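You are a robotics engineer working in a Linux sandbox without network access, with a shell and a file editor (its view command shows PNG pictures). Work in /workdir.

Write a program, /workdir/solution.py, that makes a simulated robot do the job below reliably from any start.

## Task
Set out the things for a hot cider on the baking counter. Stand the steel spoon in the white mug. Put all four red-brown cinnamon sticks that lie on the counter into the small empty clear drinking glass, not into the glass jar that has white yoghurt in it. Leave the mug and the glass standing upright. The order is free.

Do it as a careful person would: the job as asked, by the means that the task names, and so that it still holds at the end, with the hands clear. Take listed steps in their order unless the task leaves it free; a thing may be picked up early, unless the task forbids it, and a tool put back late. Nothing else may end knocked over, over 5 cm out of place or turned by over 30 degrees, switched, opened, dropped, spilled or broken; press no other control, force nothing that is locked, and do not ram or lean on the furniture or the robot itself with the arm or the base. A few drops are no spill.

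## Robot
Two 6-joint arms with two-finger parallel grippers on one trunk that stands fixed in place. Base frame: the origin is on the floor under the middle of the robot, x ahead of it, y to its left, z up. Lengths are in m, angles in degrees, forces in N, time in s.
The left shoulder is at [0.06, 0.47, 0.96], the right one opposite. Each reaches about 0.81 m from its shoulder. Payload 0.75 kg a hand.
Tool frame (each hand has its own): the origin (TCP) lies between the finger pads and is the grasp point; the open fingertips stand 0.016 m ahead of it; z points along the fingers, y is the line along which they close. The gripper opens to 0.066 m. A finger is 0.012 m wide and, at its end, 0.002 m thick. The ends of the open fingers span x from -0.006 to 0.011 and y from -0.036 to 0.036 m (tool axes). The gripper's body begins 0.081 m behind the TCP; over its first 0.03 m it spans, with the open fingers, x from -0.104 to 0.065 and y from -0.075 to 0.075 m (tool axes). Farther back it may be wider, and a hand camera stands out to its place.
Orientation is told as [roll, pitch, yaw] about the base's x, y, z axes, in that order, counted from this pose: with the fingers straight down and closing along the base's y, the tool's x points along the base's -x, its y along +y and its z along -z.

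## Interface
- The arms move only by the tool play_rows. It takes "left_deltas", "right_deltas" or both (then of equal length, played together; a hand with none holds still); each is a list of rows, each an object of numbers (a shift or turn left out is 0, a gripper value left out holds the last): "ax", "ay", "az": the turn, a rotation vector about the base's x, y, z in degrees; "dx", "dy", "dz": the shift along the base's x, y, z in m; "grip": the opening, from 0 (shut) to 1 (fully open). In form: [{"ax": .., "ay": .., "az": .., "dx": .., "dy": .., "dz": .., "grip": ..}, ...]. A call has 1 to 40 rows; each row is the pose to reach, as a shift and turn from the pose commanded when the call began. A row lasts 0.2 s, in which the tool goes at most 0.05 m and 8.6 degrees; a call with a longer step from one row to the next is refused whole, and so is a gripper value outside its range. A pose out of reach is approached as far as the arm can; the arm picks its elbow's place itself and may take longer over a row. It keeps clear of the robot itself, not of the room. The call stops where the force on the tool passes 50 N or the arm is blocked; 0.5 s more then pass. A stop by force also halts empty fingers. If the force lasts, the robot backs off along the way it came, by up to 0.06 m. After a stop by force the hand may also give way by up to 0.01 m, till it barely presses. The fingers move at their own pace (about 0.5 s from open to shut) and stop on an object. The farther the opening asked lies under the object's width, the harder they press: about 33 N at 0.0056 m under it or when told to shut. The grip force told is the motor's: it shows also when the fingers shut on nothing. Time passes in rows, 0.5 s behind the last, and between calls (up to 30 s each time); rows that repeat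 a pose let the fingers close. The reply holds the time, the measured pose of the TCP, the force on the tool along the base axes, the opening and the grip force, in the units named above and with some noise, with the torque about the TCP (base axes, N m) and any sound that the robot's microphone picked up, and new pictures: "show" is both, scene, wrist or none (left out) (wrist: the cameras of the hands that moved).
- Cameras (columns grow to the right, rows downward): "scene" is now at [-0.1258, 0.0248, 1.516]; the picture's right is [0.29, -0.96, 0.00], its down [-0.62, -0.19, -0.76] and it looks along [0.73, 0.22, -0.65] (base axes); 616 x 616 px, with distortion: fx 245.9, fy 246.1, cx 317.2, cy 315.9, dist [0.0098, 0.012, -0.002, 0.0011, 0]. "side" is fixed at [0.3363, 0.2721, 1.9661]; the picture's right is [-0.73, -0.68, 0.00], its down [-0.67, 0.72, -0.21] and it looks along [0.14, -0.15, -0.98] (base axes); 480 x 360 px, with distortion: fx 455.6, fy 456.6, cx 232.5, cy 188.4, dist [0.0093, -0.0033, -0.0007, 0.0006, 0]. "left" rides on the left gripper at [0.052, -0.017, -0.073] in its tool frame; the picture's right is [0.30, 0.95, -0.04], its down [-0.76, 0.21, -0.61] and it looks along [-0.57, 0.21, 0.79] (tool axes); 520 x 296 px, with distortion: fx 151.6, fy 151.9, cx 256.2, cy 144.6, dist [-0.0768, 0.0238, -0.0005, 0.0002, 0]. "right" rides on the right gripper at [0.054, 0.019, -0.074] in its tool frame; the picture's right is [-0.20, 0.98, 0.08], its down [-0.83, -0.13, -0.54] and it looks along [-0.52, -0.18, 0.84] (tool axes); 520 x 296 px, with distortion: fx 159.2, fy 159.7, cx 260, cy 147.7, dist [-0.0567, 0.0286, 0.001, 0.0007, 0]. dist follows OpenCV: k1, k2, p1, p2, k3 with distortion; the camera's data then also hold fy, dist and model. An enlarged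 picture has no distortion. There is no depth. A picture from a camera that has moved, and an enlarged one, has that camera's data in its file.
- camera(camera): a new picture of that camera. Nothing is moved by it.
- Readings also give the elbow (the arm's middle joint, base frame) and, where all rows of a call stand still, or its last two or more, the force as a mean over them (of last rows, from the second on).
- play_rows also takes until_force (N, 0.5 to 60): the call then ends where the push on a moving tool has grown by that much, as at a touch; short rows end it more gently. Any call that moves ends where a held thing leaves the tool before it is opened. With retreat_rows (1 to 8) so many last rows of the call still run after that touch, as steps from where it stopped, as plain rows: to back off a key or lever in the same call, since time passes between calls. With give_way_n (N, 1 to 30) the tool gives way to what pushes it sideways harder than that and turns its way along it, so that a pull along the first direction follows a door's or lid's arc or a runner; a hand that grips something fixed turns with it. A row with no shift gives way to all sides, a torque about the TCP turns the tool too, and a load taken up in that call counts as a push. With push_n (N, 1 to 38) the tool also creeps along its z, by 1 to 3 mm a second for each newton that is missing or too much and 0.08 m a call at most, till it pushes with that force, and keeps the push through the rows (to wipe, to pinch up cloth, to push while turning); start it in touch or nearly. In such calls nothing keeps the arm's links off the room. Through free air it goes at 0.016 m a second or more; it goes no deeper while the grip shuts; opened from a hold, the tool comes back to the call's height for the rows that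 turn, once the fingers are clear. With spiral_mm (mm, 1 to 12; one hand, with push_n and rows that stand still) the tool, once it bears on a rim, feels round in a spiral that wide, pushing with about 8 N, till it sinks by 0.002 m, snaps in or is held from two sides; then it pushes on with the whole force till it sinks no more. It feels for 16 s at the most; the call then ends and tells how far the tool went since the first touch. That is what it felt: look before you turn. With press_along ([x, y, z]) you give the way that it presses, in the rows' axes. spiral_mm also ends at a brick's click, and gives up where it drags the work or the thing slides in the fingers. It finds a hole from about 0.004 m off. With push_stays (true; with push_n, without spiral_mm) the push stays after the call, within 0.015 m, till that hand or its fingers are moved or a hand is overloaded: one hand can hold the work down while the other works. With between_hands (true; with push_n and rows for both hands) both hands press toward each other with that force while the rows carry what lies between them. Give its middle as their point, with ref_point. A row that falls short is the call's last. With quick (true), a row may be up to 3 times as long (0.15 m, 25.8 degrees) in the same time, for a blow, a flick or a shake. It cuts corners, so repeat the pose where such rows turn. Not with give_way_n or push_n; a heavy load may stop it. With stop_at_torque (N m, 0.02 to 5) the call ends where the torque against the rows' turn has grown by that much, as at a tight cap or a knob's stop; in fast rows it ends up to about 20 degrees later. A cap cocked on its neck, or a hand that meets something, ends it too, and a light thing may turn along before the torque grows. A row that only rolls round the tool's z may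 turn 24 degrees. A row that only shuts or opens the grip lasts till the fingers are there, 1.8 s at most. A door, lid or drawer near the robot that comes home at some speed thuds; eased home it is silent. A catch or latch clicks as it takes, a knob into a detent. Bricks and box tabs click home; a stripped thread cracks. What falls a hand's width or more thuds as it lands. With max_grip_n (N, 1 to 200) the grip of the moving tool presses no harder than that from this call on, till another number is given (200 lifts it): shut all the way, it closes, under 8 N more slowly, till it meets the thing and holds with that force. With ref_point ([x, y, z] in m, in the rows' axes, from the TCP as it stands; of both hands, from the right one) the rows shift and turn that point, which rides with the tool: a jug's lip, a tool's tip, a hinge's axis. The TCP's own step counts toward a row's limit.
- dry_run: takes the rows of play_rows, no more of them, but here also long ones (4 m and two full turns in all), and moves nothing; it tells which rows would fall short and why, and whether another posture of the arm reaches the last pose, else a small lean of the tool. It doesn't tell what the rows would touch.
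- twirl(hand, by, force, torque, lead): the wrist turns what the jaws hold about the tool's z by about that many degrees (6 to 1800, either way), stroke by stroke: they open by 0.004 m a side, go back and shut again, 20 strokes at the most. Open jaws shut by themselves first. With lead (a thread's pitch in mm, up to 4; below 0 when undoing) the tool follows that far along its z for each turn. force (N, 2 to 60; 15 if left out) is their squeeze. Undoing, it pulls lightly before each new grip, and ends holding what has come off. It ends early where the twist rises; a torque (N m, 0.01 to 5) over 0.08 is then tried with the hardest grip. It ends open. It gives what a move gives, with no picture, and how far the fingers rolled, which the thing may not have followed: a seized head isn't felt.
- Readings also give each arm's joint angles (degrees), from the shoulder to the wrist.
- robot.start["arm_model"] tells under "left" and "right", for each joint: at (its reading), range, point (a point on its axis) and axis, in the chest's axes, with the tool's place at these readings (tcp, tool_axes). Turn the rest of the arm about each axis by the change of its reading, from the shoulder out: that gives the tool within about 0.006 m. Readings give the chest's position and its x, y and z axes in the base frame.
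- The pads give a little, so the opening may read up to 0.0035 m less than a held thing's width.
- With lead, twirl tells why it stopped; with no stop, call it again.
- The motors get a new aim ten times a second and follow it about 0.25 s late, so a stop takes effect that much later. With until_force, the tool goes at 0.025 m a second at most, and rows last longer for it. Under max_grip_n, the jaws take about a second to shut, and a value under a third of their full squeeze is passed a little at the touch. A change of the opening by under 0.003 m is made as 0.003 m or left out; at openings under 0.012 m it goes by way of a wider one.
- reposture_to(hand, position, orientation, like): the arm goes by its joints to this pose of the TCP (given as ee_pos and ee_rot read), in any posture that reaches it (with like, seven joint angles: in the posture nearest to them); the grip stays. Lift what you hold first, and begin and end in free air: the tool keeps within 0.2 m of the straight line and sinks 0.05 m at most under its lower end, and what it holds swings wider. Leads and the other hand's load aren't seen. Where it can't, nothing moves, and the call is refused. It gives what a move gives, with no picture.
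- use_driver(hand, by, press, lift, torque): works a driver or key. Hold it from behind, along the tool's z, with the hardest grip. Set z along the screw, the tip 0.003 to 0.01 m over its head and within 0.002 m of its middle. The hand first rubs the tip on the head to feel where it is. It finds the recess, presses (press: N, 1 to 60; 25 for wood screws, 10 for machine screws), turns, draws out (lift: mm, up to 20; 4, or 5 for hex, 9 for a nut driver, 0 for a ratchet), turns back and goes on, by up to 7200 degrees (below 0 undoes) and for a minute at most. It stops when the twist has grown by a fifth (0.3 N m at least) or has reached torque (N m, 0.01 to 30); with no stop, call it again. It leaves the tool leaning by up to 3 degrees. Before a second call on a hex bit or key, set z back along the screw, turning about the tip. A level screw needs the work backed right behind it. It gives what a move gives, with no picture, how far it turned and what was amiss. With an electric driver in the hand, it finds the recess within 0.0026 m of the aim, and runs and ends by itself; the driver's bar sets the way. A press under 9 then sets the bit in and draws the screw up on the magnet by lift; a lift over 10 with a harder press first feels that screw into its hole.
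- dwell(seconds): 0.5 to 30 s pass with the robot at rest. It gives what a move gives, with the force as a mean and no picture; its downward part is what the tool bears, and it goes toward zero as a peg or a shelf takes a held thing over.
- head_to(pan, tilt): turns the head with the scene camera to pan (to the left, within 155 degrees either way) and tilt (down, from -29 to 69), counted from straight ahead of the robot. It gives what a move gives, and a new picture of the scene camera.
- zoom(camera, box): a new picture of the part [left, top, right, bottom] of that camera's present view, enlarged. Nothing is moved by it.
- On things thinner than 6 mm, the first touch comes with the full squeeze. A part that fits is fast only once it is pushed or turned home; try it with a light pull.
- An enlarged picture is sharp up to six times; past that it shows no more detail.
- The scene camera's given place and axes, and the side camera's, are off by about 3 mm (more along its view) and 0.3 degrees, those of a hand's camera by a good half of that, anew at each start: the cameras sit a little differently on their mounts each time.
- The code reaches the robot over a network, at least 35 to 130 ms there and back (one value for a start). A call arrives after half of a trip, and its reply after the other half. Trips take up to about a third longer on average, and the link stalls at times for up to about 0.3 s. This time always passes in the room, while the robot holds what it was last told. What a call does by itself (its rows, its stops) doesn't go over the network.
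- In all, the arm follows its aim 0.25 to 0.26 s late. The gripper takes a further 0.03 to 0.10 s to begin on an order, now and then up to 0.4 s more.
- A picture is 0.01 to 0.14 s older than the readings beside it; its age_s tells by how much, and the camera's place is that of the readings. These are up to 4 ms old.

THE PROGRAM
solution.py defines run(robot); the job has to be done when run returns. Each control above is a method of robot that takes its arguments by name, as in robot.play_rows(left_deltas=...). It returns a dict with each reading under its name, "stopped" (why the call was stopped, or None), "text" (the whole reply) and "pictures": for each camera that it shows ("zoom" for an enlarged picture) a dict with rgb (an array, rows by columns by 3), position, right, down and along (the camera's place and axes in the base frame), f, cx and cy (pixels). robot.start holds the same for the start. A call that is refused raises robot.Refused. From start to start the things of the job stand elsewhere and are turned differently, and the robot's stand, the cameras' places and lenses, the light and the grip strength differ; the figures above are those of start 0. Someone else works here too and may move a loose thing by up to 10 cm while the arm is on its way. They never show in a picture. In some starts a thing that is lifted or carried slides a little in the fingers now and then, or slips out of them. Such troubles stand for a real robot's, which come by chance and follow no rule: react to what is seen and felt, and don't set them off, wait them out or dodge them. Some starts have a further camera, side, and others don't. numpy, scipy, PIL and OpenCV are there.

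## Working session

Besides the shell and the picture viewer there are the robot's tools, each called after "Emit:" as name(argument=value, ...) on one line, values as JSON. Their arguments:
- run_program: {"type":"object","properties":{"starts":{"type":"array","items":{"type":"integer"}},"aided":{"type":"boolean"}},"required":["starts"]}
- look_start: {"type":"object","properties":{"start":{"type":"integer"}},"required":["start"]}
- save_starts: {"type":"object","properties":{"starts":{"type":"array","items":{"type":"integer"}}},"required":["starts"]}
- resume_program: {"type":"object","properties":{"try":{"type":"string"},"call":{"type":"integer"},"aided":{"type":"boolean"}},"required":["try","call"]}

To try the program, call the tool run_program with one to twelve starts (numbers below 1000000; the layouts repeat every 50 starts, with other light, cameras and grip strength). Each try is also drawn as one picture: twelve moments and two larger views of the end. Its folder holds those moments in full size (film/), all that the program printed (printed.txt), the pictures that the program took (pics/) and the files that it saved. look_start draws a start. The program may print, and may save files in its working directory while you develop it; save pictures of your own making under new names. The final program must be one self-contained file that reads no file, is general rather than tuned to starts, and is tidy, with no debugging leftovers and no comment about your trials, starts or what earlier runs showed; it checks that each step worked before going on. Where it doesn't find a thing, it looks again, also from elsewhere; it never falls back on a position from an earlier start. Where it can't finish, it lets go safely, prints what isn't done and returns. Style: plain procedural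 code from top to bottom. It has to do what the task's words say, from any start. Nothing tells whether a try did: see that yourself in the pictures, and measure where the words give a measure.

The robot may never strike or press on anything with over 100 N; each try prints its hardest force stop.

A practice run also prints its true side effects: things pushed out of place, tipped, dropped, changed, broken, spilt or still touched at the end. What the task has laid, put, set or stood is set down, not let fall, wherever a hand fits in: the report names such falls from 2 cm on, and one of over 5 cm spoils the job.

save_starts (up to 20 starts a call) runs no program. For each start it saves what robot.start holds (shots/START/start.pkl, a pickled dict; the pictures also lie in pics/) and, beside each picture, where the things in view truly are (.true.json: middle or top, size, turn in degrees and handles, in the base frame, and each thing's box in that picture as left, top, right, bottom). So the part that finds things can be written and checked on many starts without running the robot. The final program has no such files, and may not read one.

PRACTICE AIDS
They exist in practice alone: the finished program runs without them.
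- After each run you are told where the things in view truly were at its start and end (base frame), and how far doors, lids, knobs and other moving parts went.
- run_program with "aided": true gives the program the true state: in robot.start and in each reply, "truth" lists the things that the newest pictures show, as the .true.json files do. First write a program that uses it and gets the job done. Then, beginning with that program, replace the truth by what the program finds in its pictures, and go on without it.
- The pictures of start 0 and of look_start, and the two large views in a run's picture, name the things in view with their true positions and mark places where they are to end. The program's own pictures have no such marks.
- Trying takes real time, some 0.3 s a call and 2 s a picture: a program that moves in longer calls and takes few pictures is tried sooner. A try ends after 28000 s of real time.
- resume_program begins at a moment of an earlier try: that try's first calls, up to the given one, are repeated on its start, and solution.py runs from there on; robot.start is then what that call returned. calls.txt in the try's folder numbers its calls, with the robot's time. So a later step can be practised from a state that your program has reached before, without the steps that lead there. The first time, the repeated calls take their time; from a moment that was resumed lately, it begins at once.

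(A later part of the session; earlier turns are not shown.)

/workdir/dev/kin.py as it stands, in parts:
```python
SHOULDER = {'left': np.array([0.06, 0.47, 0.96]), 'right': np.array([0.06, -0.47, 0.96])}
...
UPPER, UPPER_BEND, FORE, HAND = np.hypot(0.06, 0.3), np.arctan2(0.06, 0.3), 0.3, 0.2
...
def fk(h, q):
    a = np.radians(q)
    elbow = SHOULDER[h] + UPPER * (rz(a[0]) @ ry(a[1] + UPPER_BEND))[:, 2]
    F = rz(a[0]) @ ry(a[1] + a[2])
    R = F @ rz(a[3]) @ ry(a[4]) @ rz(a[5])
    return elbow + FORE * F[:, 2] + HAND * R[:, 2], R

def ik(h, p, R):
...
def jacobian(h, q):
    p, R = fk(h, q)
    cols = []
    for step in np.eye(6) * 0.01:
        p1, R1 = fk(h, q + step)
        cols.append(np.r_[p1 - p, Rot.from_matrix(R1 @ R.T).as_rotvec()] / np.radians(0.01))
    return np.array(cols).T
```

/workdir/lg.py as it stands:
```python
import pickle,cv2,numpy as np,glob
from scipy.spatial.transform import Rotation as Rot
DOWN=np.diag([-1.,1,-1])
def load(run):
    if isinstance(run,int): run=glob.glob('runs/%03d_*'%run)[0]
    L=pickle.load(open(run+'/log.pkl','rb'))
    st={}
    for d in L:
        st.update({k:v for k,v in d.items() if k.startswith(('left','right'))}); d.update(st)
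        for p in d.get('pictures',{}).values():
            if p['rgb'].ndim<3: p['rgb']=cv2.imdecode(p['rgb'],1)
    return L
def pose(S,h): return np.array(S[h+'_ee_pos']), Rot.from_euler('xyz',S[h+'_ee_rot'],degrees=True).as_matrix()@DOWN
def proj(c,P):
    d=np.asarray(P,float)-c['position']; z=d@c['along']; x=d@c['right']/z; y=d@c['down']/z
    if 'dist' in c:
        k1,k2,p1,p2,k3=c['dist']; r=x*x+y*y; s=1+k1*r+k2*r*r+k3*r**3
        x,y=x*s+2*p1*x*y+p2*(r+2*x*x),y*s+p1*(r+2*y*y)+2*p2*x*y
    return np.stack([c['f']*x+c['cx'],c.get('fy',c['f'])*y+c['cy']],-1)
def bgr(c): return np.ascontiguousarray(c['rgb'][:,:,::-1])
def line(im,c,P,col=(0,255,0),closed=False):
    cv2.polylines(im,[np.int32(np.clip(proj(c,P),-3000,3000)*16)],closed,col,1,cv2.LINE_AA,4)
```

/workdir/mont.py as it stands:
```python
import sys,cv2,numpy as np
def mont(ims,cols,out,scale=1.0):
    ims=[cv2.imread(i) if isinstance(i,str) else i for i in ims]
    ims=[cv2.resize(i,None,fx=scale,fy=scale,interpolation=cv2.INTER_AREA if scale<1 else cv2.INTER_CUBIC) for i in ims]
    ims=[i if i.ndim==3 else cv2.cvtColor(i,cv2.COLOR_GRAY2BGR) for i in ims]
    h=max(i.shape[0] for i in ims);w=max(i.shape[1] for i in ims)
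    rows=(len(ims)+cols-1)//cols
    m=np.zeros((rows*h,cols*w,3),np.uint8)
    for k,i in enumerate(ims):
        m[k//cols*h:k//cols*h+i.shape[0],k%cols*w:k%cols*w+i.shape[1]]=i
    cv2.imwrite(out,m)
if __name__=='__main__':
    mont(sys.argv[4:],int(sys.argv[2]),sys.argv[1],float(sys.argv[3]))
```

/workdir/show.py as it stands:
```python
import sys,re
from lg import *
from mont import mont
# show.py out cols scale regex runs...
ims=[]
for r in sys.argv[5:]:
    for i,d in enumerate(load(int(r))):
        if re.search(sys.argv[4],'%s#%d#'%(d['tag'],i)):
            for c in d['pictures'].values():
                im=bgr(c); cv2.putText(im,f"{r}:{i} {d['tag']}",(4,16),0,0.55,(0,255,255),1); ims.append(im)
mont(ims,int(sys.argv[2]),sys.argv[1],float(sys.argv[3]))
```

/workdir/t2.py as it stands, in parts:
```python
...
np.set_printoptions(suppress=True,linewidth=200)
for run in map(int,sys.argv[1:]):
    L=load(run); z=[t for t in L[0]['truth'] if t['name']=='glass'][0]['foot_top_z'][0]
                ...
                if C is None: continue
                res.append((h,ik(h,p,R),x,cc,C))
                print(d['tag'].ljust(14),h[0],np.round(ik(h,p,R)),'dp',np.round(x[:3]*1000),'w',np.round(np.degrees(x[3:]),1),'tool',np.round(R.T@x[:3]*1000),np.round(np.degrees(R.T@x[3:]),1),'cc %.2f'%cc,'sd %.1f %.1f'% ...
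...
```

Emit:
run_program(starts=[0,1,3,6,8,9,10,11,13,14,16,17], aided=true)

```text
start 0: the program ran to its end; ended at 55 s after 50 calls; force stops 0; side effects: none; picture: runs/005_start0/film.png
truly, at the start (base frame, m): spoon middle [0.487, -0.045, 0.907], turned -94.0 degrees; mug middle [0.684, 0.151, 0.957], turned -129.0 degrees; cinnamon stick middle [0.506, 0.203, 0.908], turned 0.0 degrees; glass middle [0.664, 0.3, 0.95], turned -152.0 degrees; cinnamon stick middle [0.493, 0.32, 0.908], turned 74.0 degrees; cinnamon stick middle [0.589, 0.255, 0.908], turned -27.0 degrees; cinnamon stick middle [0.591, 0.156, 0.908], turned -22.0 degrees; fruit dryer dial middle [0.704, -0.373, 1.106], turned to 0.0 degrees (shut 0.0, open 90.0); recipe sheet middle [0.539, -0.706, 0.904], its own corners [[0.598, -0.592, 0.903], [0.452, -0.611, 0.903], [0.479, -0.82, 0.903], [0.626, -0.8, 0.903]], 100% lying open; mug middle [0.227, -0.833, 0.949], turned 147.0 degrees; fruit dryer door middle [0.703, -0.468, 0.992], turned to 0.0 degrees (shut 0.0, open 110.0)
truly, at the end (base frame, m): spoon middle [0.487, -0.045, 0.907], turned -94.0 degrees; mug middle [0.684, 0.151, 0.957], turned -129.0 degrees; cinnamon stick middle [0.506, 0.203, 0.908], turned 0.0 degrees; glass middle [0.664, 0.3, 0.95], turned -152.0 degrees; cinnamon stick middle [0.493, 0.32, 0.908], turned 74.0 degrees; cinnamon stick middle [0.589, 0.255, 0.908], turned -27.0 degrees; cinnamon stick middle [0.591, 0.156, 0.908], turned -22.0 degrees; pastry brush middle [0.564, 0.567, 0.909], turned -130.0 degrees; semolina box middle [0.641, 0.469, 0.985], turned -40.0 degrees; fruit dryer dial middle [0.704, -0.373, 1.106], turned to 0.0 degrees (shut 0.0, open 90.0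); recipe sheet middle [0.539, -0.706, 0.904], its own corners [[0.598, -0.592, 0.903], [0.452, -0.611, 0.903], [0.479, -0.82, 0.903], [0.626, -0.8, 0.903]], 100% lying open
truly, parts that move: fruit dryer dial turns from 0 (shut) to 90 (open) degrees: 0 at the start, 0 to 0 on the way, 0 at the end; fruit dryer door turns from 0 (shut) to 110 (open) degrees: 0 at the start, 0 to 0 on the way, 0 at the end; top pan drawer slides from 0 (shut) to 418 (open) mm: 71 at the start, 71 to 71 on the way, 71 at the end; blender dial turns from 0 (shut) to 70 (open) degrees: 0 at the start, 0 to 0 on the way, 0 at the end; yoghurt maker dial turns from 0 (shut) to 90 (open) degrees: 0 at the start, 0 to 0 on the way, 0 at the end; yoghurt maker door turns from 0 (shut) to 110 (open) degrees: 0 at the start, 0 to 0 on the way, 0 at the end; blender whisk turns from 0 (shut) to 360 (open) degrees: -0 at the start, -0 to -0 on the way, -0 at the end

start 1: the program ran to its end; ended at 57 s after 45 calls; force stops 0; side effects: none; picture: runs/005_start1/film.png
truly, at the start (base frame, m): spoon middle [0.372, -0.096, 0.913], turned 88.0 degrees; mug middle [0.518, 0.188, 0.959], turned 29.0 degrees; cinnamon stick middle [0.407, 0.118, 0.915], turned -121.0 degrees; glass middle [0.542, 0.048, 0.958], turned 18.0 degrees; cinnamon stick middle [0.325, 0.204, 0.915], turned 8.0 degrees; cinnamon stick middle [0.35, 0.297, 0.915], turned -23.0 degrees; cinnamon stick middle [0.368, 0.061, 0.915], turned -46.0 degrees; fruit dryer dial middle [0.617, -0.429, 1.112], turned to 0.0 degrees (shut 0.0, open 90.0); apple ring middle [0.504, -0.317, 0.926], turned 74.0 degrees; fruit dryer door middle [0.63, -0.524, 0.998], turned to 0.0 degrees (shut 0.0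, open 110.0); pastry brush middle [0.321, 0.476, 0.915], turned -73.0 degrees; apple ring middle [0.523, -0.248, 0.926], turned 74.0 degrees; apple board middle [0.523, -0.248, 0.916], turned -106.0 degrees; blender dial middle [0.594, 0.267, 0.949], turned to 0.0 degrees (shut 0.0, open 70.0); yoghurt maker dial middle [0.619, 0.013, 1.082], turned to 0.0 degrees (shut 0.0, open 90.0); blender lid middle [0.688, 0.271, 1.198], turned -84.0 degrees
truly, at the end (base frame, m): spoon middle [0.372, -0.096, 0.913], turned 88.0 degrees; mug middle [0.518, 0.188, 0.959], turned 29.0 degrees; cinnamon stick middle [0.407, 0.118, 0.915], turned -121.0 degrees; glass middle [0.542, 0.048, 0.958], turned 18.0 degrees; cinnamon stick middle [0.325, 0.204, 0.915], turned 8.0 degrees; cinnamon stick middle [0.35, 0.297, 0.915], turned -23.0 degrees; cinnamon stick middle [0.368, 0.061, 0.915], turned -46.0 degrees; pastry brush middle [0.321, 0.476, 0.915], turned -73.0 degrees; oil dish middle [0.447, 0.507, 0.929], turned 142.0 degrees; fruit dryer dial middle [0.617, -0.429, 1.112], turned to 0.0 degrees (shut 0.0, open 90.0); flour bowl middle [0.403, 0.667, 0.935], turned 74.0 degrees; linseed bag middle [0.59, 0.401, 0.989], turned -66.0 degrees; apple ring middle [0.504, -0.317, 0.926], turned 74.0 degrees; fruit dryer door middle [0.63, -0.524, 0.998], turned to 0.0 degrees (shut 0.0, open 110.0); grain mill crank middle [0.682, 0.542, 1.031], turned to 0.0 degrees (shut 0.0, open 360.0); apple ring middle [0.523, -0.248, 0.926], turned 74.0 degrees
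truly, parts that move: fruit dryer dial turns from 0 (shut) to 90 (open) degrees: 0 at the start, 0 to 0 on the way, 0 at the end; fruit dryer door turns from 0 (shut) to 110 (open) degrees: 0 at the start, 0 to 0 on the way, 0 at the end; blender dial turns from 0 (shut) to 70 (open) degrees: 0 at the start, 0 to 0 on the way, 0 at the end; yoghurt maker dial turns from 0 (shut) to 90 (open) degrees: 0 at the start, 0 to 0 on the way, 0 at the end; grain mill crank turns from 0 (shut) to 360 (open) degrees: 0 at the start, 0 to 0 on the way, 0 at the end; yoghurt maker door turns from 0 (shut) to 110 (open) degrees: 0 at the start, 0 to 0 on the way, 0 at the end; top pan drawer slides from 0 (shut) to 418 (open) mm: 0 at the start, 0 to 0 on the way, 0 at the end; blender whisk turns from 0 (shut) to 360 (open) degrees: -0 at the start, -0 to -0 on the way, -0 at the end

start 3: the program ran to its end; ended at 97 s after 70 calls; force stops 0; side effects: none; picture: runs/005_start3/film.png
truly, at the start (base frame, m): spoon middle [0.35, -0.155, 0.903], turned -86.0 degrees; mug middle [0.547, 0.065, 0.948], turned 92.0 degrees; cinnamon stick middle [0.415, 0.065, 0.904], turned 29.0 degrees; glass middle [0.569, 0.246, 0.943], turned 30.0 degrees; cinnamon stick middle [0.39, 0.183, 0.904], turned -166.0 degrees; cinnamon stick middle [0.336, 0.082, 0.904], turned -61.0 degrees; cinnamon stick middle [0.4, -0.048, 0.904], turned 102.0 degrees; fruit dryer dial middle [0.587, -0.493, 1.102], turned to 0.0 degrees (shut 0.0, open 90.0); apple ring middle [0.423, -0.318, 0.915], turned 41.0 degrees; fruit dryer door middle [0.591, -0.588, 0.988], turned to 0.0 degrees (shut 0.0, open 110.0); apple ring middle [0.484, -0.265, 0.915], turned 41.0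 degrees; apple board middle [0.484, -0.265, 0.905], turned -139.0 degrees; oil dish middle [0.521, 0.386, 0.916], turned 129.0 degrees; pastry brush middle [0.364, 0.508, 0.905], turned -82.0 degrees; blender dial middle [0.627, 0.202, 0.939], turned to 0.0 degrees (shut 0.0, open 70.0); blender lid middle [0.721, 0.198, 1.188], turned -90.0 degrees
truly, at the end (base frame, m): spoon middle [0.35, -0.155, 0.903], turned -86.0 degrees; mug middle [0.547, 0.065, 0.948], turned 92.0 degrees; cinnamon stick middle [0.415, 0.065, 0.904], turned 29.0 degrees; glass middle [0.569, 0.246, 0.943], turned 30.0 degrees; cinnamon stick middle [0.39, 0.183, 0.904], turned -166.0 degrees; cinnamon stick middle [0.336, 0.082, 0.904], turned -61.0 degrees; cinnamon stick middle [0.4, -0.048, 0.904], turned 102.0 degrees; fruit dryer dial middle [0.587, -0.493, 1.102], turned to 0.0 degrees (shut 0.0, open 90.0); pastry brush middle [0.364, 0.508, 0.905], turned -82.0 degrees; apple ring middle [0.423, -0.318, 0.915], turned 41.0 degrees; oil dish middle [0.521, 0.386, 0.916], turned 129.0 degrees; flour bowl middle [0.536, 0.556, 0.925], turned 78.0 degrees; fruit dryer door middle [0.591, -0.588, 0.988], turned to 0.0 degrees (shut 0.0, open 110.0); apple ring middle [0.484, -0.265, 0.915], turned 41.0 degrees; rice bowl middle [0.465, 0.707, 0.93], turned 149.0 degrees; apple board middle [0.484, -0.265, 0.905], turned -139.0 degrees
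truly, parts that move: fruit dryer dial turns from 0 (shut) to 90 (open) degrees: 0 at the start, 0 to 0 on the way, 0 at the end; fruit dryer door turns from 0 (shut) to 110 (open) degrees: 0 at the start, 0 to 0 on the way, 0 at the end; blender dial turns from 0 (shut) to 70 (open) degrees: 0 at the start, 0 to 0 on the way, 0 at the end; yoghurt maker dial turns from 0 (shut) to 90 (open) degrees: 0 at the start, 0 to 0 on the way, 0 at the end; yoghurt maker door turns from 0 (shut) to 110 (open) degrees: 0 at the start, 0 to 0 on the way, 0 at the end; top pan drawer slides from 0 (shut) to 418 (open) mm: 0 at the start, 0 to 0 on the way, 0 at the end; blender whisk turns from 0 (shut) to 360 (open) degrees: -0 at the start, -0 to -0 on the way, -0 at the end; grain mill crank turns from 0 (shut) to 360 (open) degrees: 0 at the start, 0 to 0 on the way, 0 at the end

start 6: the program ran to its end; ended at 84 s after 63 calls; force stops 0; side effects: none; picture: runs/005_start6/film.png
truly, at the start (base frame, m): spoon middle [0.353, -0.215, 0.906], turned -85.0 degrees; mug middle [0.541, -0.049, 0.955], turned -110.0 degrees; cinnamon stick middle [0.442, 0.019, 0.907], turned 92.0 degrees; glass middle [0.553, 0.053, 0.947], turned -150.0 degrees; cinnamon stick middle [0.381, 0.259, 0.907], turned -115.0 degrees; cinnamon stick middle [0.394, 0.153, 0.907], turned -152.0 degrees; cinnamon stick middle [0.339, -0.026, 0.907], turned -85.0 degrees; pale ale bottle middle [0.489, -0.461, 1.017], turned 124.0 degrees; fruit dryer dial middle [0.629, -0.529, 1.105], turned to 0.0 degrees (shut 0.0, open 90.0); apple ring middle [0.517, -0.335, 0.918], turned 85.0 degrees; apple ring middle [0.523, -0.264, 0.918], turned 85.0 degrees; apple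 board middle [0.523, -0.264, 0.908], turned -95.0 degrees; oil dish middle [0.448, 0.339, 0.92], turned 50.0 degrees; pastry brush middle [0.336, 0.418, 0.908], turned -80.0 degrees; fruit dryer door middle [0.639, -0.623, 0.991], turned to 0.0 degrees (shut 0.0, open 110.0); apple ring middle [0.529, -0.194, 0.918], turned 85.0 degrees
truly, at the end (base frame, m): spoon middle [0.353, -0.215, 0.906], turned -85.0 degrees; mug middle [0.541, -0.049, 0.955], turned -110.0 degrees; cinnamon stick middle [0.442, 0.019, 0.907], turned 92.0 degrees; glass middle [0.553, 0.053, 0.947], turned -150.0 degrees; cinnamon stick middle [0.381, 0.259, 0.907], turned -115.0 degrees; cinnamon stick middle [0.394, 0.153, 0.907], turned -152.0 degrees; cinnamon stick middle [0.339, -0.026, 0.907], turned -85.0 degrees; pale ale bottle middle [0.489, -0.461, 1.017], turned 124.0 degrees; pastry brush middle [0.336, 0.418, 0.908], turned -80.0 degrees; flour bowl middle [0.459, 0.491, 0.927], turned 60.0 degrees; oil dish middle [0.448, 0.339, 0.92], turned 50.0 degrees; fruit dryer dial middle [0.629, -0.529, 1.105], turned to 0.0 degrees (shut 0.0, open 90.0); rice bowl middle [0.484, 0.636, 0.932], turned 39.0 degrees; apple ring middle [0.517, -0.335, 0.918], turned 85.0 degrees; apple ring middle [0.523, -0.264, 0.918], turned 85.0 degrees; apple board middle [0.523, -0.264, 0.908], turned -95.0 degrees
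truly, parts that move: fruit dryer dial turns from 0 (shut) to 90 (open) degrees: 0 at the start, 0 to 0 on the way, 0 at the end; fruit dryer door turns from 0 (shut) to 110 (open) degrees: 0 at the start, 0 to 0 on the way, 0 at the end; blender dial turns from 0 (shut) to 70 (open) degrees: 0 at the start, 0 to 0 on the way, 0 at the end; yoghurt maker dial turns from 0 (shut) to 90 (open) degrees: 0 at the start, 0 to 0 on the way, 0 at the end; yoghurt maker door turns from 0 (shut) to 110 (open) degrees: 0 at the start, 0 to 0 on the way, 0 at the end; blender whisk turns from 0 (shut) to 360 (open) degrees: -0 at the start, -0 to -0 on the way, -0 at the end; top pan drawer slides from 0 (shut) to 418 (open) mm: 0 at the start, 0 to 0 on the way, 0 at the end; grain mill crank turns from 0 (shut) to 360 (open) degrees: 0 at the start, 0 to 0 on the way, 0 at the end

start 8: the program ran to its end; ended at 79 s after 61 calls; force stops 0; side effects: none; picture: runs/005_start8/film.png
truly, at the start (base frame, m): spoon middle [0.385, -0.148, 0.91], turned 92.0 degrees; mug middle [0.597, 0.005, 0.957], turned -60.0 degrees; cinnamon stick middle [0.408, 0.105, 0.912], turned -80.0 degrees; glass middle [0.485, 0.199, 0.951], turned 154.0 degrees; cinnamon stick middle [0.39, 0.303, 0.912], turned 99.0 degrees; cinnamon stick middle [0.363, 0.154, 0.912], turned 109.0 degrees; cinnamon stick middle [0.463, 0.005, 0.912], turned 128.0 degrees; apple ring middle [0.528, -0.366, 0.922], turned 96.0 degrees; fruit dryer dial middle [0.656, -0.468, 1.109], turned to 0.0 degrees (shut 0.0, open 90.0); soap pump middle [0.602, 0.33, 1.053], slid to -0.0 (shut 0.0, open 0.013); apple ring middle [0.52, -0.289, 0.922], turned 96.0 degrees; apple board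 middle [0.52, -0.289, 0.912], turned -84.0 degrees; pastry brush middle [0.348, 0.482, 0.912], turned -78.0 degrees; oil dish middle [0.506, 0.401, 0.925], turned 69.0 degrees; apple ring middle [0.513, -0.212, 0.922], turned 96.0 degrees; fruit dryer door middle [0.669, -0.563, 0.995], turned to 0.0 degrees (shut 0.0, open 110.0)
truly, at the end (base frame, m): spoon middle [0.385, -0.148, 0.91], turned 92.0 degrees; mug middle [0.597, 0.005, 0.957], turned -60.0 degrees; cinnamon stick middle [0.408, 0.105, 0.912], turned -80.0 degrees; glass middle [0.485, 0.199, 0.951], turned 154.0 degrees; cinnamon stick middle [0.39, 0.303, 0.912], turned 99.0 degrees; cinnamon stick middle [0.363, 0.154, 0.912], turned 109.0 degrees; cinnamon stick middle [0.463, 0.005, 0.912], turned 128.0 degrees; pastry brush middle [0.348, 0.482, 0.912], turned -78.0 degrees; flour bowl middle [0.43, 0.588, 0.932], turned 62.0 degrees; oil dish middle [0.506, 0.401, 0.925], turned 69.0 degrees; soap pump middle [0.602, 0.33, 1.053], slid to -0.0 (shut 0.0, open 0.013); fruit dryer dial middle [0.656, -0.468, 1.109], turned to 0.0 degrees (shut 0.0, open 90.0); apple ring middle [0.528, -0.366, 0.922], turned 96.0 degrees; apple ring middle [0.52, -0.289, 0.922], turned 96.0 degrees; apple board middle [0.52, -0.289, 0.912], turned -84.0 degrees; soap dispenser middle [0.603, 0.346, 0.964], turned -2.0 degrees
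truly, parts that move: fruit dryer dial turns from 0 (shut) to 90 (open) degrees: 0 at the start, 0 to 0 on the way, 0 at the end; soap pump slides from 0 (shut) to 13 (open) mm: -0 at the start, -0 to -0 on the way, -0 at the end; fruit dryer door turns from 0 (shut) to 110 (open) degrees: 0 at the start, 0 to 0 on the way, 0 at the end; blender dial turns from 0 (shut) to 70 (open) degrees: 0 at the start, 0 to 0 on the way, 0 at the end; blender whisk turns from 0 (shut) to 360 (open) degrees: -0 at the start, -0 to -0 on the way, -0 at the end; grain mill crank turns from 0 (shut) to 360 (open) degrees: 0 at the start, 0 to 0 on the way, 0 at the end; top pan drawer slides from 0 (shut) to 418 (open) mm: 63.9 at the start, 63.9 to 63.9 on the way, 63.9 at the end; yoghurt maker dial turns from 0 (shut) to 90 (open) degrees: 0 at the start, 0 to 0 on the way, 0 at the end

start 9: the program ran to its end; ended at 77 s after 61 calls; force stops 0; side effects: none; picture: runs/005_start9/film.png
truly, at the start (base frame, m): spoon middle [0.38, -0.241, 0.897], turned 94.0 degrees; mug middle [0.548, -0.097, 0.944], turned 67.0 degrees; cinnamon stick middle [0.362, -0.045, 0.898], turned -62.0 degrees; glass middle [0.581, 0.102, 0.941], turned 84.0 degrees; cinnamon stick middle [0.457, 0.08, 0.898], turned -162.0 degrees; cinnamon stick middle [0.393, 0.238, 0.898], turned -34.0 degrees; cinnamon stick middle [0.457, -0.039, 0.898], turned 109.0 degrees; pastry brush middle [0.416, 0.434, 0.898], turned -73.0 degrees; flour bowl middle [0.497, 0.494, 0.918], turned 79.0 degrees; yoghurt maker dial middle [0.661, -0.106, 1.065], turned to 0.0 degrees (shut 0.0, open 90.0); oil dish middle [0.599, 0.349, 0.911], turned 70.0 degrees; apple ring middle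 [0.535, -0.313, 0.909], turned 63.0 degrees; apple ring middle [0.502, -0.378, 0.909], turned 63.0 degrees; rice bowl middle [0.56, 0.722, 0.923], turned 86.0 degrees; apple board middle [0.502, -0.378, 0.899], turned -117.0 degrees
truly, at the end (base frame, m): spoon middle [0.38, -0.241, 0.897], turned 94.0 degrees; mug middle [0.548, -0.097, 0.944], turned 67.0 degrees; cinnamon stick middle [0.362, -0.045, 0.898], turned -62.0 degrees; glass middle [0.581, 0.102, 0.941], turned 84.0 degrees; cinnamon stick middle [0.457, 0.08, 0.898], turned -162.0 degrees; cinnamon stick middle [0.393, 0.238, 0.898], turned -34.0 degrees; cinnamon stick middle [0.457, -0.039, 0.898], turned 109.0 degrees; pastry brush middle [0.416, 0.434, 0.898], turned -73.0 degrees; apple ring middle [0.469, -0.443, 0.909], turned 63.0 degrees; fruit dryer dial middle [0.618, -0.547, 1.095], turned to 0.0 degrees (shut 0.0, open 90.0); flour bowl middle [0.497, 0.494, 0.918], turned 79.0 degrees; apple ring middle [0.502, -0.378, 0.909], turned 63.0 degrees; apple board middle [0.502, -0.378, 0.899], turned -117.0 degrees; apple ring middle [0.535, -0.313, 0.909], turned 63.0 degrees; fruit dryer door middle [0.622, -0.642, 0.981], turned to 0.0 degrees (shut 0.0, open 110.0); oil dish middle [0.599, 0.349, 0.911], turned 70.0 degrees
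truly, parts that move: yoghurt maker dial turns from 0 (shut) to 90 (open) degrees: 0 at the start, 0 to 0 on the way, 0 at the end; fruit dryer dial turns from 0 (shut) to 90 (open) degrees: 0 at the start, 0 to 0 on the way, 0 at the end; fruit dryer door turns from 0 (shut) to 110 (open) degrees: 0 at the start, 0 to 0 on the way, 0 at the end; yoghurt maker door turns from 0 (shut) to 110 (open) degrees: 0 at the start, 0 to 0 on the way, 0 at the end; blender dial turns from 0 (shut) to 70 (open) degrees: 0 at the start, 0 to 0 on the way, 0 at the end; top pan drawer slides from 0 (shut) to 418 (open) mm: 0 at the start, 0 to 0 on the way, 0 at the end; blender whisk turns from 0 (shut) to 360 (open) degrees: -0 at the start, -0 to -0 on the way, -0 at the end

start 10: the program ran to its end; ended at 84 s after 62 calls; force stops 0; side effects: none; picture: runs/005_start10/film.png
truly, at the start (base frame, m): spoon middle [0.412, -0.315, 0.902], turned 78.0 degrees; mug middle [0.605, -0.249, 0.945], turned 103.0 degrees; cinnamon stick middle [0.424, -0.122, 0.903], turned 96.0 degrees; glass middle [0.643, -0.098, 0.941], turned 106.0 degrees; cinnamon stick middle [0.488, -0.013, 0.903], turned -75.0 degrees; cinnamon stick middle [0.495, 0.074, 0.903], turned 162.0 degrees; cinnamon stick middle [0.498, -0.284, 0.903], turned 3.0 degrees; apple ring middle [0.499, -0.389, 0.913], turned 108.0 degrees; flour bowl middle [0.625, 0.448, 0.924], turned 64.0 degrees; peaches tin middle [0.424, -0.535, 0.953], turned 173.0 degrees; rice bowl middle [0.631, 0.573, 0.929], turned 78.0 degrees; pastry brush middle [0.554, 0.269, 0.903], turned -106.0 degrees; yoghurt maker dial middle [0.702, -0.256, 1.071], turned to 0.0 degrees (shut 0.0, open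 90.0); apple ring middle [0.521, -0.455, 0.913], turned 108.0 degrees; apple board middle [0.521, -0.455, 0.904], turned -72.0 degrees
truly, at the end (base frame, m): spoon middle [0.412, -0.315, 0.902], turned 78.0 degrees; mug middle [0.605, -0.249, 0.945], turned 103.0 degrees; cinnamon stick middle [0.424, -0.122, 0.903], turned 96.0 degrees; glass middle [0.643, -0.098, 0.941], turned 106.0 degrees; cinnamon stick middle [0.447, -0.075, 0.903], turned -77.0 degrees; cinnamon stick middle [0.495, 0.074, 0.903], turned 162.0 degrees; cinnamon stick middle [0.498, -0.284, 0.903], turned 3.0 degrees; peaches tin middle [0.424, -0.535, 0.953], turned 173.0 degrees; apple ring middle [0.499, -0.389, 0.913], turned 108.0 degrees; apple ring middle [0.521, -0.455, 0.913], turned 108.0 degrees; apple board middle [0.521, -0.455, 0.904], turned -72.0 degrees; apple ring middle [0.543, -0.521, 0.913], turned 108.0 degrees; fruit dryer dial middle [0.604, -0.688, 1.101], turned to 0.0 degrees (shut 0.0, open 90.0); flour bowl middle [0.625, 0.448, 0.924], turned 64.0 degrees; rice bowl middle [0.631, 0.573, 0.929], turned 78.0 degrees; pastry brush middle [0.554, 0.269, 0.903], turned -106.0 degrees
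truly, parts that move: yoghurt maker dial turns from 0 (shut) to 90 (open) degrees: 0 at the start, 0 to 0 on the way, 0 at the end; fruit dryer dial turns from 0 (shut) to 90 (open) degrees: 0 at the start, 0 to 0 on the way, 0 at the end; yoghurt maker door turns from 0 (shut) to 110 (open) degrees: 0 at the start, 0 to 0 on the way, 0 at the end; blender dial turns from 0 (shut) to 70 (open) degrees: 0 at the start, 0 to 0 on the way, 0 at the end; top pan drawer slides from 0 (shut) to 418 (open) mm: 0 at the start, 0 to 0 on the way, 0 at the end; blender whisk turns from 0 (shut) to 360 (open) degrees: -0 at the start, -0 to -0 on the way, -0 at the end

start 11: the program ran to its end; ended at 89 s after 77 calls; force stops 0; side effects: none; picture: runs/005_start11/film.png
truly, at the start (base frame, m): spoon middle [0.367, -0.167, 0.912], turned 95.0 degrees; mug middle [0.551, -0.197, 0.961], turned 166.0 degrees; cinnamon stick middle [0.371, 0.006, 0.913], turned 136.0 degrees; glass middle [0.549, 0.11, 0.954], turned 33.0 degrees; cinnamon stick middle [0.41, 0.091, 0.913], turned -128.0 degrees; cinnamon stick middle [0.403, 0.178, 0.913], turned 30.0 degrees; cinnamon stick middle [0.462, -0.194, 0.913], turned 106.0 degrees; pastry brush middle [0.358, 0.352, 0.913], turned -80.0 degrees; flour bowl middle [0.475, 0.419, 0.933], turned 38.0 degrees; apple ring middle [0.474, -0.481, 0.923], turned 94.0 degrees; apple ring middle [0.469, -0.404, 0.923], turned 94.0 degrees; apple board middle [0.469, -0.404, 0.914], turned -86.0 degrees; apple ring middle [0.464, -0.326, 0.923], turned 94.0 degrees; rice bowl middle [0.546, 0.587, 0.938], turned 92.0 degrees; fruit dryer dial middle [0.639, -0.607, 1.111], turned to 0.0 degrees (shut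 0.0, open 90.0); sea salt box middle [0.604, -0.356, 0.983], turned 30.0 degrees
truly, at the end (base frame, m): spoon middle [0.367, -0.167, 0.912], turned 95.0 degrees; mug middle [0.551, -0.197, 0.961], turned 166.0 degrees; cinnamon stick middle [0.371, 0.006, 0.913], turned 136.0 degrees; glass middle [0.549, 0.11, 0.954], turned 33.0 degrees; cinnamon stick middle [0.41, 0.091, 0.913], turned -128.0 degrees; cinnamon stick middle [0.403, 0.178, 0.913], turned 30.0 degrees; cinnamon stick middle [0.462, -0.194, 0.913], turned 106.0 degrees; pastry brush middle [0.358, 0.352, 0.913], turned -80.0 degrees; flour bowl middle [0.475, 0.419, 0.933], turned 38.0 degrees; apple ring middle [0.474, -0.481, 0.923], turned 94.0 degrees; apple ring middle [0.469, -0.404, 0.923], turned 94.0 degrees; apple board middle [0.469, -0.404, 0.914], turned -86.0 degrees; apple ring middle [0.464, -0.326, 0.923], turned 94.0 degrees; fruit dryer dial middle [0.639, -0.607, 1.111], turned to 0.0 degrees (shut 0.0, open 90.0); rice bowl middle [0.546, 0.587, 0.938], turned 92.0 degrees; sea salt box middle [0.604, -0.356, 0.983], turned 30.0 degrees
truly, parts that move: fruit dryer dial turns from 0 (shut) to 90 (open) degrees: 0 at the start, 0 to 0 on the way, 0 at the end; blender dial turns from 0 (shut) to 70 (open) degrees: 0 at the start, 0 to 0 on the way, 0 at the end; top pan drawer slides from 0 (shut) to 418 (open) mm: 36.1 at the start, 36.1 to 36.1 on the way, 36.1 at the end; blender whisk turns from 0 (shut) to 360 (open) degrees: -0 at the start, -0 to -0 on the way, -0 at the end; yoghurt maker dial turns from 0 (shut) to 90 (open) degrees: 0 at the start, 0 to 0 on the way, 0 at the end; yoghurt maker door turns from 0 (shut) to 110 (open) degrees: 0 at the start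, 0 to 0 on the way, 0 at the end

start 13: the program ran to its end; ended at 92 s after 70 calls; force stops 0; side effects: none; picture: runs/005_start13/film.png
truly, at the start (base frame, m): spoon middle [0.371, -0.165, 0.894], turned 95.0 degrees; mug middle [0.514, -0.098, 0.942], turned 155.0 degrees; cinnamon stick middle [0.337, -0.023, 0.895], turned -129.0 degrees; glass middle [0.563, 0.009, 0.933], turned -4.0 degrees; cinnamon stick middle [0.429, 0.186, 0.895], turned 19.0 degrees; cinnamon stick middle [0.381, 0.117, 0.895], turned 171.0 degrees; cinnamon stick middle [0.444, 0.025, 0.895], turned -58.0 degrees; yoghurt maker dial middle [0.624, -0.084, 1.063], turned to 0.0 degrees (shut 0.0, open 90.0); apple ring middle [0.502, -0.281, 0.907], turned 52.0 degrees; apple ring middle [0.453, -0.344, 0.907], turned 52.0 degrees; apple board middle [0.453, -0.344, 0.897], turned -128.0 degrees; yoghurt maker door middle [0.625, -0.14, 0.964], turned to 0.0 degrees (shut 0.0, open 110.0); apple ring middle [0.403, -0.407, 0.907], turned 52.0 degrees; blender dial middle [0.634, 0.171, 0.93], turned to 0.0 degrees (shut 0.0, open 70.0); soy drink carton middle [0.626, 0.319, 0.991], turned 13.0 degrees
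truly, at the end (base frame, m): spoon middle [0.371, -0.165, 0.894], turned 95.0 degrees; mug middle [0.514, -0.098, 0.942], turned 155.0 degrees; cinnamon stick middle [0.337, -0.023, 0.895], turned -129.0 degrees; glass middle [0.509, -0.006, 0.933], turned -4.0 degrees; cinnamon stick middle [0.429, 0.186, 0.895], turned 19.0 degrees; cinnamon stick middle [0.381, 0.117, 0.895], turned 171.0 degrees; cinnamon stick middle [0.444, 0.025, 0.895], turned -58.0 degrees; fruit dryer dial middle [0.563, -0.522, 1.093], turned to 0.0 degrees (shut 0.0, open 90.0); apple ring middle [0.403, -0.407, 0.907], turned 52.0 degrees; pastry brush middle [0.418, 0.46, 0.896], turned -83.0 degrees; apple ring middle [0.453, -0.344, 0.907], turned 52.0 degrees; apple board middle [0.453, -0.344, 0.897], turned -128.0 degrees; fruit dryer door middle [0.563, -0.618, 0.979], turned to 0.0 degrees (shut 0.0, open 110.0); oil dish middle [0.543, 0.45, 0.909], turned 51.0 degrees; flour bowl middle [0.525, 0.627, 0.916], turned 78.0 degrees; apple ring middle [0.502, -0.281, 0.907], turned 52.0 degrees
truly, parts that move: yoghurt maker dial turns from 0 (shut) to 90 (open) degrees: 0 at the start, 0 to 0 on the way, 0 at the end; yoghurt maker door turns from 0 (shut) to 110 (open) degrees: 0 at the start, 0 to 0 on the way, 0 at the end; blender dial turns from 0 (shut) to 70 (open) degrees: 0 at the start, 0 to 0 on the way, 0 at the end; fruit dryer dial turns from 0 (shut) to 90 (open) degrees: 0 at the start, 0 to 0 on the way, 0 at the end; fruit dryer door turns from 0 (shut) to 110 (open) degrees: 0 at the start, 0 to 0 on the way, 0 at the end; top pan drawer slides from 0 (shut) to 418 (open) mm: 0 at the start, 0 to 0 on the way, 0 at the end; blender whisk turns from 0 (shut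) to 360 (open) degrees: -0 at the start, -0 to -0 on the way, -0 at the end

start 14: the program ran to its end; ended at 94 s after 75 calls; force stops 0; side effects: none; picture: runs/005_start14/film.png
truly, at the start (base frame, m): spoon middle [0.438, -0.172, 0.9], turned -106.0 degrees; mug middle [0.634, -0.108, 0.948], turned -165.0 degrees; cinnamon stick middle [0.474, -0.001, 0.901], turned 173.0 degrees; glass middle [0.684, 0.145, 0.944], turned 56.0 degrees; cinnamon stick middle [0.468, 0.056, 0.901], turned -9.0 degrees; cinnamon stick middle [0.57, 0.19, 0.901], turned 63.0 degrees; cinnamon stick middle [0.531, -0.024, 0.901], turned -91.0 degrees; fruit dryer dial middle [0.646, -0.563, 1.099], turned to 0.0 degrees (shut 0.0, open 90.0); apple ring middle [0.567, -0.433, 0.912], turned 91.0 degrees; apple ring middle [0.565, -0.352, 0.912], turned 91.0 degrees; apple board middle [0.565, -0.352, 0.902], turned -89.0 degrees; apple ring middle [0.564, -0.271, 0.912], turned 91.0 degrees; fruit dryer door middle [0.643, -0.659, 0.984], turned to 0.0 degrees (shut 0.0, open 110.0)
truly, at the end (base frame, m): spoon middle [0.438, -0.172, 0.9], turned -106.0 degrees; mug middle [0.634, -0.108, 0.948], turned -165.0 degrees; cinnamon stick middle [0.474, -0.001, 0.901], turned 173.0 degrees; glass middle [0.684, 0.145, 0.944], turned 56.0 degrees; cinnamon stick middle [0.468, 0.056, 0.901], turned -9.0 degrees; cinnamon stick middle [0.57, 0.19, 0.901], turned 63.0 degrees; cinnamon stick middle [0.531, -0.024, 0.901], turned -91.0 degrees; fruit dryer dial middle [0.646, -0.563, 1.099], turned to 0.0 degrees (shut 0.0, open 90.0); apple ring middle [0.567, -0.433, 0.912], turned 91.0 degrees; apple ring middle [0.565, -0.352, 0.912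], turned 91.0 degrees; pastry brush middle [0.543, 0.364, 0.901], turned -76.0 degrees; apple board middle [0.565, -0.352, 0.902], turned -89.0 degrees; apple ring middle [0.564, -0.271, 0.912], turned 91.0 degrees; flour bowl middle [0.624, 0.582, 0.921], turned 71.0 degrees; fruit dryer door middle [0.643, -0.659, 0.984], turned to 0.0 degrees (shut 0.0, open 110.0)
truly, parts that move: fruit dryer dial turns from 0 (shut) to 90 (open) degrees: 0 at the start, 0 to 0 on the way, 0 at the end; fruit dryer door turns from 0 (shut) to 110 (open) degrees: 0 at the start, 0 to 0 on the way, 0 at the end; blender dial turns from 0 (shut) to 70 (open) degrees: 0 at the start, 0 to 0 on the way, 0 at the end; yoghurt maker dial turns from 0 (shut) to 90 (open) degrees: 0 at the start, 0 to 0 on the way, 0 at the end; yoghurt maker door turns from 0 (shut) to 110 (open) degrees: 0 at the start, 0 to 0 on the way, 0 at the end; top pan drawer slides from 0 (shut) to 418 (open) mm: 0 at the start, 0 to 0 on the way, 0 at the end; blender whisk turns from 0 (shut) to 360 (open) degrees: -0 at the start, -0 to -0 on the way, -0 at the end

start 16: the program ran to its end; ended at 88 s after 68 calls; force stops 0; side effects: none; picture: runs/005_start16/film.png
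truly, at the start (base frame, m): spoon middle [0.36, -0.152, 0.906], turned -88.0 degrees; mug middle [0.549, -0.092, 0.949], turned 19.0 degrees; cinnamon stick middle [0.347, -0.019, 0.907], turned -132.0 degrees; glass middle [0.559, -0.002, 0.944], turned -139.0 degrees; cinnamon stick middle [0.435, 0.189, 0.907], turned -11.0 degrees; cinnamon stick middle [0.461, 0.133, 0.907], turned -165.0 degrees; cinnamon stick middle [0.41, -0.011, 0.907], turned 96.0 degrees; pastry brush middle [0.413, 0.399, 0.907], turned -108.0 degrees; apple ring middle [0.415, -0.305, 0.917], turned 130.0 degrees; rice bowl middle [0.473, 0.688, 0.932], turned 60.0 degrees; oil dish middle [0.551, 0.357, 0.92], turned 53.0 degrees; flour bowl middle [0.566, 0.57, 0.927], turned 38.0 degrees; yoghurt maker dial middle [0.64, -0.1, 1.075], turned to 0.0 degrees (shut 0.0, open 90.0); apple ring middle [0.461, -0.36, 0.917], turned 130.0 degrees; apple board middle [0.461, -0.36, 0.907], turned -50.0 degrees; yoghurt maker door middle [0.643, -0.156, 0.975], turned to 0.0 degrees (shut 0.0, open 110.0)
truly, at the end (base frame, m): spoon middle [0.36, -0.152, 0.906], turned -88.0 degrees; mug middle [0.549, -0.092, 0.949], turned 19.0 degrees; cinnamon stick middle [0.347, -0.019, 0.907], turned -132.0 degrees; glass middle [0.559, -0.002, 0.944], turned -139.0 degrees; cinnamon stick middle [0.435, 0.189, 0.907], turned -11.0 degrees; cinnamon stick middle [0.461, 0.133, 0.907], turned -165.0 degrees; cinnamon stick middle [0.41, -0.011, 0.907], turned 96.0 degrees; fruit dryer dial middle [0.598, -0.54, 1.105], turned to 0.0 degrees (shut 0.0, open 90.0); pastry brush middle [0.413, 0.399, 0.907], turned -108.0 degrees; apple ring middle [0.461, -0.36, 0.917], turned 130.0 degrees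; apple ring middle [0.415, -0.305, 0.917], turned 130.0 degrees; apple board middle [0.461, -0.36, 0.907], turned -50.0 degrees; apple ring middle [0.507, -0.416, 0.917], turned 130.0 degrees; rice bowl middle [0.473, 0.688, 0.932], turned 60.0 degrees; oil dish middle [0.551, 0.357, 0.92], turned 53.0 degrees; flour bowl middle [0.566, 0.57, 0.927], turned 38.0 degrees
truly, parts that move: yoghurt maker dial turns from 0 (shut) to 90 (open) degrees: 0 at the start, 0 to 0 on the way, 0 at the end; yoghurt maker door turns from 0 (shut) to 110 (open) degrees: 0 at the start, 0 to 0 on the way, 0 at the end; fruit dryer dial turns from 0 (shut) to 90 (open) degrees: 0 at the start, 0 to 0 on the way, 0 at the end; blender dial turns from 0 (shut) to 70 (open) degrees: 0 at the start, 0 to 0 on the way, 0 at the end; top pan drawer slides from 0 (shut) to 418 (open) mm: 0 at the start, 0 to 0 on the way, 0 at the end; blender whisk turns from 0 (shut) to 360 (open) degrees: -0 at the start, -0 to -0 on the way, -0 at the end; fruit dryer door turns from 0 (shut) to 110 (open) degrees: 0 at the start, 0 to 0 on the way, 0 at the end

start 17: the program ran to its end; ended at 97 s after 74 calls; force stops 0; side effects: none; picture: runs/005_start17/film.png
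truly, at the start (base frame, m): spoon middle [0.399, -0.181, 0.91], turned -97.0 degrees; mug middle [0.622, -0.084, 0.954], turned 67.0 degrees; cinnamon stick middle [0.439, -0.02, 0.911], turned 70.0 degrees; glass middle [0.559, 0.093, 0.954], turned 118.0 degrees; cinnamon stick middle [0.429, 0.109, 0.911], turned -137.0 degrees; cinnamon stick middle [0.393, 0.125, 0.911], turned 62.0 degrees; cinnamon stick middle [0.506, -0.04, 0.911], turned 57.0 degrees; apple ring middle [0.505, -0.2, 0.922], turned 96.0 degrees; apple ring middle [0.513, -0.271, 0.922], turned 96.0 degrees; apple board middle [0.513, -0.271, 0.912], turned -84.0 degrees; pale ale bottle middle [0.61, 0.278, 1.021], turned -145.0 degrees; apple ring middle [0.52, -0.343, 0.922], turned 96.0 degrees; yoghurt maker dial middle [0.674, -0.083, 1.079], turned to 0.0 degrees (shut 0.0, open 90.0); pastry brush middle [0.426, 0.426, 0.912], turned -74.0 degrees
truly, at the end (base frame, m): spoon middle [0.399, -0.181, 0.91], turned -97.0 degrees; mug middle [0.622, -0.084, 0.954], turned 67.0 degrees; cinnamon stick middle [0.439, -0.02, 0.911], turned 70.0 degrees; glass middle [0.559, 0.093, 0.954], turned 118.0 degrees; cinnamon stick middle [0.429, 0.109, 0.911], turned -137.0 degrees; cinnamon stick middle [0.393, 0.125, 0.911], turned 62.0 degrees; cinnamon stick middle [0.506, -0.04, 0.911], turned 57.0 degrees; pastry brush middle [0.426, 0.426, 0.912], turned -74.0 degrees; flour bowl middle [0.528, 0.575, 0.931], turned 92.0 degrees; fruit dryer dial middle [0.658, -0.525, 1.109], turned to 0.0 degrees (shut 0.0, open 90.0); apple ring middle [0.52, -0.343, 0.922], turned 96.0 degrees; oil dish middle [0.559, 0.383, 0.925], turned 74.0 degrees; apple ring middle [0.513, -0.271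, 0.922], turned 96.0 degrees; apple board middle [0.513, -0.271, 0.912], turned -84.0 degrees; pale ale bottle middle [0.61, 0.278, 1.021], turned -145.0 degrees; apple ring middle [0.505, -0.2, 0.922], turned 96.0 degrees
truly, parts that move: yoghurt maker dial turns from 0 (shut) to 90 (open) degrees: 0 at the start, 0 to 0 on the way, 0 at the end; fruit dryer dial turns from 0 (shut) to 90 (open) degrees: 0 at the start, 0 to 0 on the way, 0 at the end; yoghurt maker door turns from 0 (shut) to 110 (open) degrees: 0 at the start, 0 to 0 on the way, 0 at the end; blender dial turns from 0 (shut) to 70 (open) degrees: 0 at the start, 0 to 0 on the way, 0 at the end; top pan drawer slides from 0 (shut) to 418 (open) mm: 0 at the start, 0 to 0 on the way, 0 at the end; blender whisk turns from 0 (shut) to 360 (open) degrees: -0 at the start, -0 to -0 on the way, -0 at the end; fruit dryer door turns from 0 (shut) to 110 (open) degrees: 0 at the start, 0 to 0 on the way, 0 at the end
```

```bash
cd /workdir; python3 - <<'E'
s=open('lg.py').read()
s=s.replace("    if isinstance(run,int): run=glob.glob('runs/%03d_*'%run)[0]\n","    a=str(run).split('.'); run=glob.glob('runs/%03d_start%s'%(int(a[0]),a[1] if len(a)>1 else '*'))[0]\n")
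open('lg.py','w').write(s)
s=open('show.py').read().replace("load(int(r))","load(r)");open('show.py','w').write(s)
s=open('t2.py').read().replace("map(int,sys.argv[1:])","sys.argv[1:]").replace("res.append((h,ik(h,p,R),x,cc,C))","res.append((h,ik(h,p,R),x,cc,C,d['tag']))");open('t2.py','w').write(s)
E
echo "4 5.0 5.1 5.3 5.6 5.8 5.9 5.10 5.11 5.13 5.14 5.16 5.17" > D1; python3 t2.py $(cat D1) > v/t2.txt 2>&1; python3 - <<'E'
import pickle
for r in open('D1').read().split():
    print(r,' '.join('%s%s:%.2f'%(x[5][1]+x[5][6],x[5].split('_')[-1],x[3]) for x in pickle.load(open(f'v/al{r}.pkl','rb'))))
E
```

```text
4 th70:0.84 th22:0.40 th70:0.81 th22:0.73 tp90:0.79 tp45:0.80 ph70:0.77 ph22:0.69 pp120:0.61 pp30:0.66
5.0 th70:0.68 th22:0.60 th70:0.69 th22:0.61 tp90:0.73 tp45:0.67
5.1 th70:0.76 th22:0.70 th70:0.82 th22:0.63 tp90:0.77 tp45:0.75
5.3 th70:0.82 th22:0.68 th70:0.85 th22:0.76 tp90:0.75 tp45:0.77 ph70:0.87 ph22:0.75 pp120:0.82 pp30:0.84
5.6 th70:0.78 th22:0.67 th70:0.84 th22:0.68 tp90:0.78 tp45:0.69 ph70:0.71 ph22:0.71 pp120:0.53 pp30:0.69
5.8 th70:0.82 th22:0.80 th70:0.79 th22:0.78 tp90:0.78 tp45:0.74 ph70:0.67 ph22:0.62 pp120:0.79 pp30:0.74
5.9 th70:0.77 th22:0.70 th70:0.77 th22:0.58 tp90:0.75 tp45:0.75 ph70:0.67 ph22:0.65 pp120:0.70 pp30:0.65
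5.10 th70:0.80 th22:0.71 th70:0.84 th22:0.70 tp90:0.84 tp45:0.82 ph70:0.70 ph22:0.61 pp120:0.76 pp30:0.48
5.11 th70:0.79 th22:0.65 th70:0.77 th22:0.72 tp90:0.77 tp45:0.77 ph70:0.89 ph22:0.81 pp120:0.24 pp30:0.27
5.13 th70:0.80 th22:0.56 th70:0.87 th22:0.13 tp90:0.78 tp45:0.83 ph70:0.86 ph22:0.78 pp120:0.54 pp30:0.49
5.14 th70:0.81 th22:0.69 th70:0.78 th22:0.70 tp90:0.77 tp45:0.74 ph70:0.72 ph22:0.63 pp120:0.78 pp30:0.68
5.16 th70:0.84 th22:0.37 th70:0.83 th22:0.71 tp90:0.71 tp45:0.68 ph70:0.90 ph22:0.78 pp120:0.73 pp30:0.67
5.17 th70:0.88 th22:0.82 th70:0.90 th22:0.81 tp90:0.78 tp45:0.74 ph70:0.76 ph22:0.73 pp120:0.78 pp30:0.84
```

```bash
cd /workdir; cat > t3.py <<'E'
from lg import *
exec(open('dev/kin.py').read())
from scipy.optimize import minimize
np.set_printoptions(suppress=True,linewidth=200,precision=2)
def gravity(h,q):
    def U(q):
        a=np.radians(q); p,R=fk(h,q); w=p-0.2*R[:,2]
        e=SHOULDER[h][2]+UPPER*np.cos(a[1]+UPPER_BEND)
        return 9.81*(1.0*e+0.4*w[2]+0.8*(w+0.08*R[:,2])[2])
    return np.array([(U(q)-U(q+s))/np.radians(0.01) for s in np.eye(6)*0.01])
def skew(v): return np.array([[0,-v[2],v[1]],[v[2],0,-v[0]],[-v[1],v[0],0]])
names=['o1','o2','o3','o4','o5','o6','g2','g3','g4','g5','tp','tr','bp','br','s1','s2','s3','s4','s5','s6','lp','lr','np','nr']
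def H(h,q):
    J=jacobian(h,q)*np.pi/180; p,R=fk(h,q); g=gravity(h,q); Z=np.zeros((3,3)); I=np.eye(3)
    own=[J[:,[i]] for i in range(6)]+[J[:,[i]]*g[i] for i in(1,2,3,4)]+[np.vstack([R,Z])*1e-3,np.vstack([Z,R])*np.pi/180]
    sh=[np.vstack([I,Z])*1e-3,np.vstack([-skew(p-[0.45,0,0.9]),I])*np.pi/180]
    return own+sh+[J[:,[i]]*np.radians(q[i]-[0,0,90,0,60,0][i]) for i in range(6)]
D=[]
for r in open('D1').read().split():
    X=[x for x in pickle.load(open(f'v/al{r}.pkl','rb')) if x[3]>0.52]
    Hs=[H(x[0],x[1]) for x in X]; same=np.kron(np.array([[a[0]==b[0] for a in X] for b in X]),np.ones((6,6)))
    Ks=[]
    for k in range(20):
        A=np.vstack([h[k] for h in Hs]); Ks.append(A@A.T*(1 if k in(12,13) else same))
    loc=np.array([[np.exp(-np.sum(((a[1]-b[1])/[40,40,60,80,60,100])**2))*(a[0]==b[0]) for a in X] for b in X])
    dp=np.diag([1e-6]*3+[0]*3); dr=np.diag([0]*3+[(np.pi/180)**2]*3)
    Ks+=[np.kron(loc,dp),np.kron(loc,dr),np.kron(np.eye(len(X)),dp),np.kron(np.eye(len(X)),dr)]
    D.append((np.concatenate([x[2] for x in X]),np.array(Ks),X))
def nll(t):
    s=0
    for y,Ks,X in D:
        K=np.tensordot(np.exp(2*t),Ks,1); s+=y@np.linalg.solve(K,y)+np.linalg.slogdet(K)[1]
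    return s/2
r=minimize(nll,np.zeros(24),method='L-BFGS-B',bounds=[(-5,3)]*24)
print(dict(zip(names,np.round(np.exp(r.x),2).tolist())))
E={}
for y,Ks,X in D:
    K=np.tensordot(np.exp(2*r.x),Ks,1)
    for i in range(len(X)):
        n=6*i; e=y[n:n+6]-(K[n:n+6,:n]@np.linalg.solve(K[:n,:n],y[:n]) if i else 0)
        E.setdefault(X[i][5]+('first' if i==0 else ''),[]).append((1000*np.linalg.norm(e[:3]),np.degrees(np.linalg.norm(e[3:]))))
for k,v in E.items(): print(k,np.mean(v,0),np.max(v,0))
E
python3 t3.py
```

```text
{'o1': 1.13, 'o2': 0.11, 'o3': 0.01, 'o4': 2.15, 'o5': 1.29, 'o6': 2.44, 'g2': 0.01, 'g3': 0.01, 'g4': 0.01, 'g5': 0.01, 'tp': 2.28, 'tr': 0.07, 'bp': 3.33, 'br': 0.55, 's1': 0.02, 's2': 0.01, 's3': 0.01, 's4': 0.01, 's5': 0.01, 's6': 0.08, 'lp': 0.02, 'lr': 0.13, 'np': 2.09, 'nr': 0.4}
stick_hand_70first [8.42 3.46] [14.92  7.17]
stick_hand_70 [5.35 0.7 ] [11.9   1.92]
stick_hand_22 [3.74 0.82] [20.32  4.52]
stick_put_90 [3.65 0.68] [7.71 1.25]
stick_put_45 [2.02 0.33] [10.04  0.63]
spoon_hand_70 [7.03 3.01] [12.88  5.57]
spoon_hand_22 [3.22 0.32] [11.1   0.67]
spoon_put_120 [7.77 1.06] [21.97  2.04]
spoon_put_30 [3.29 0.4 ] [7.31 1.04]
```

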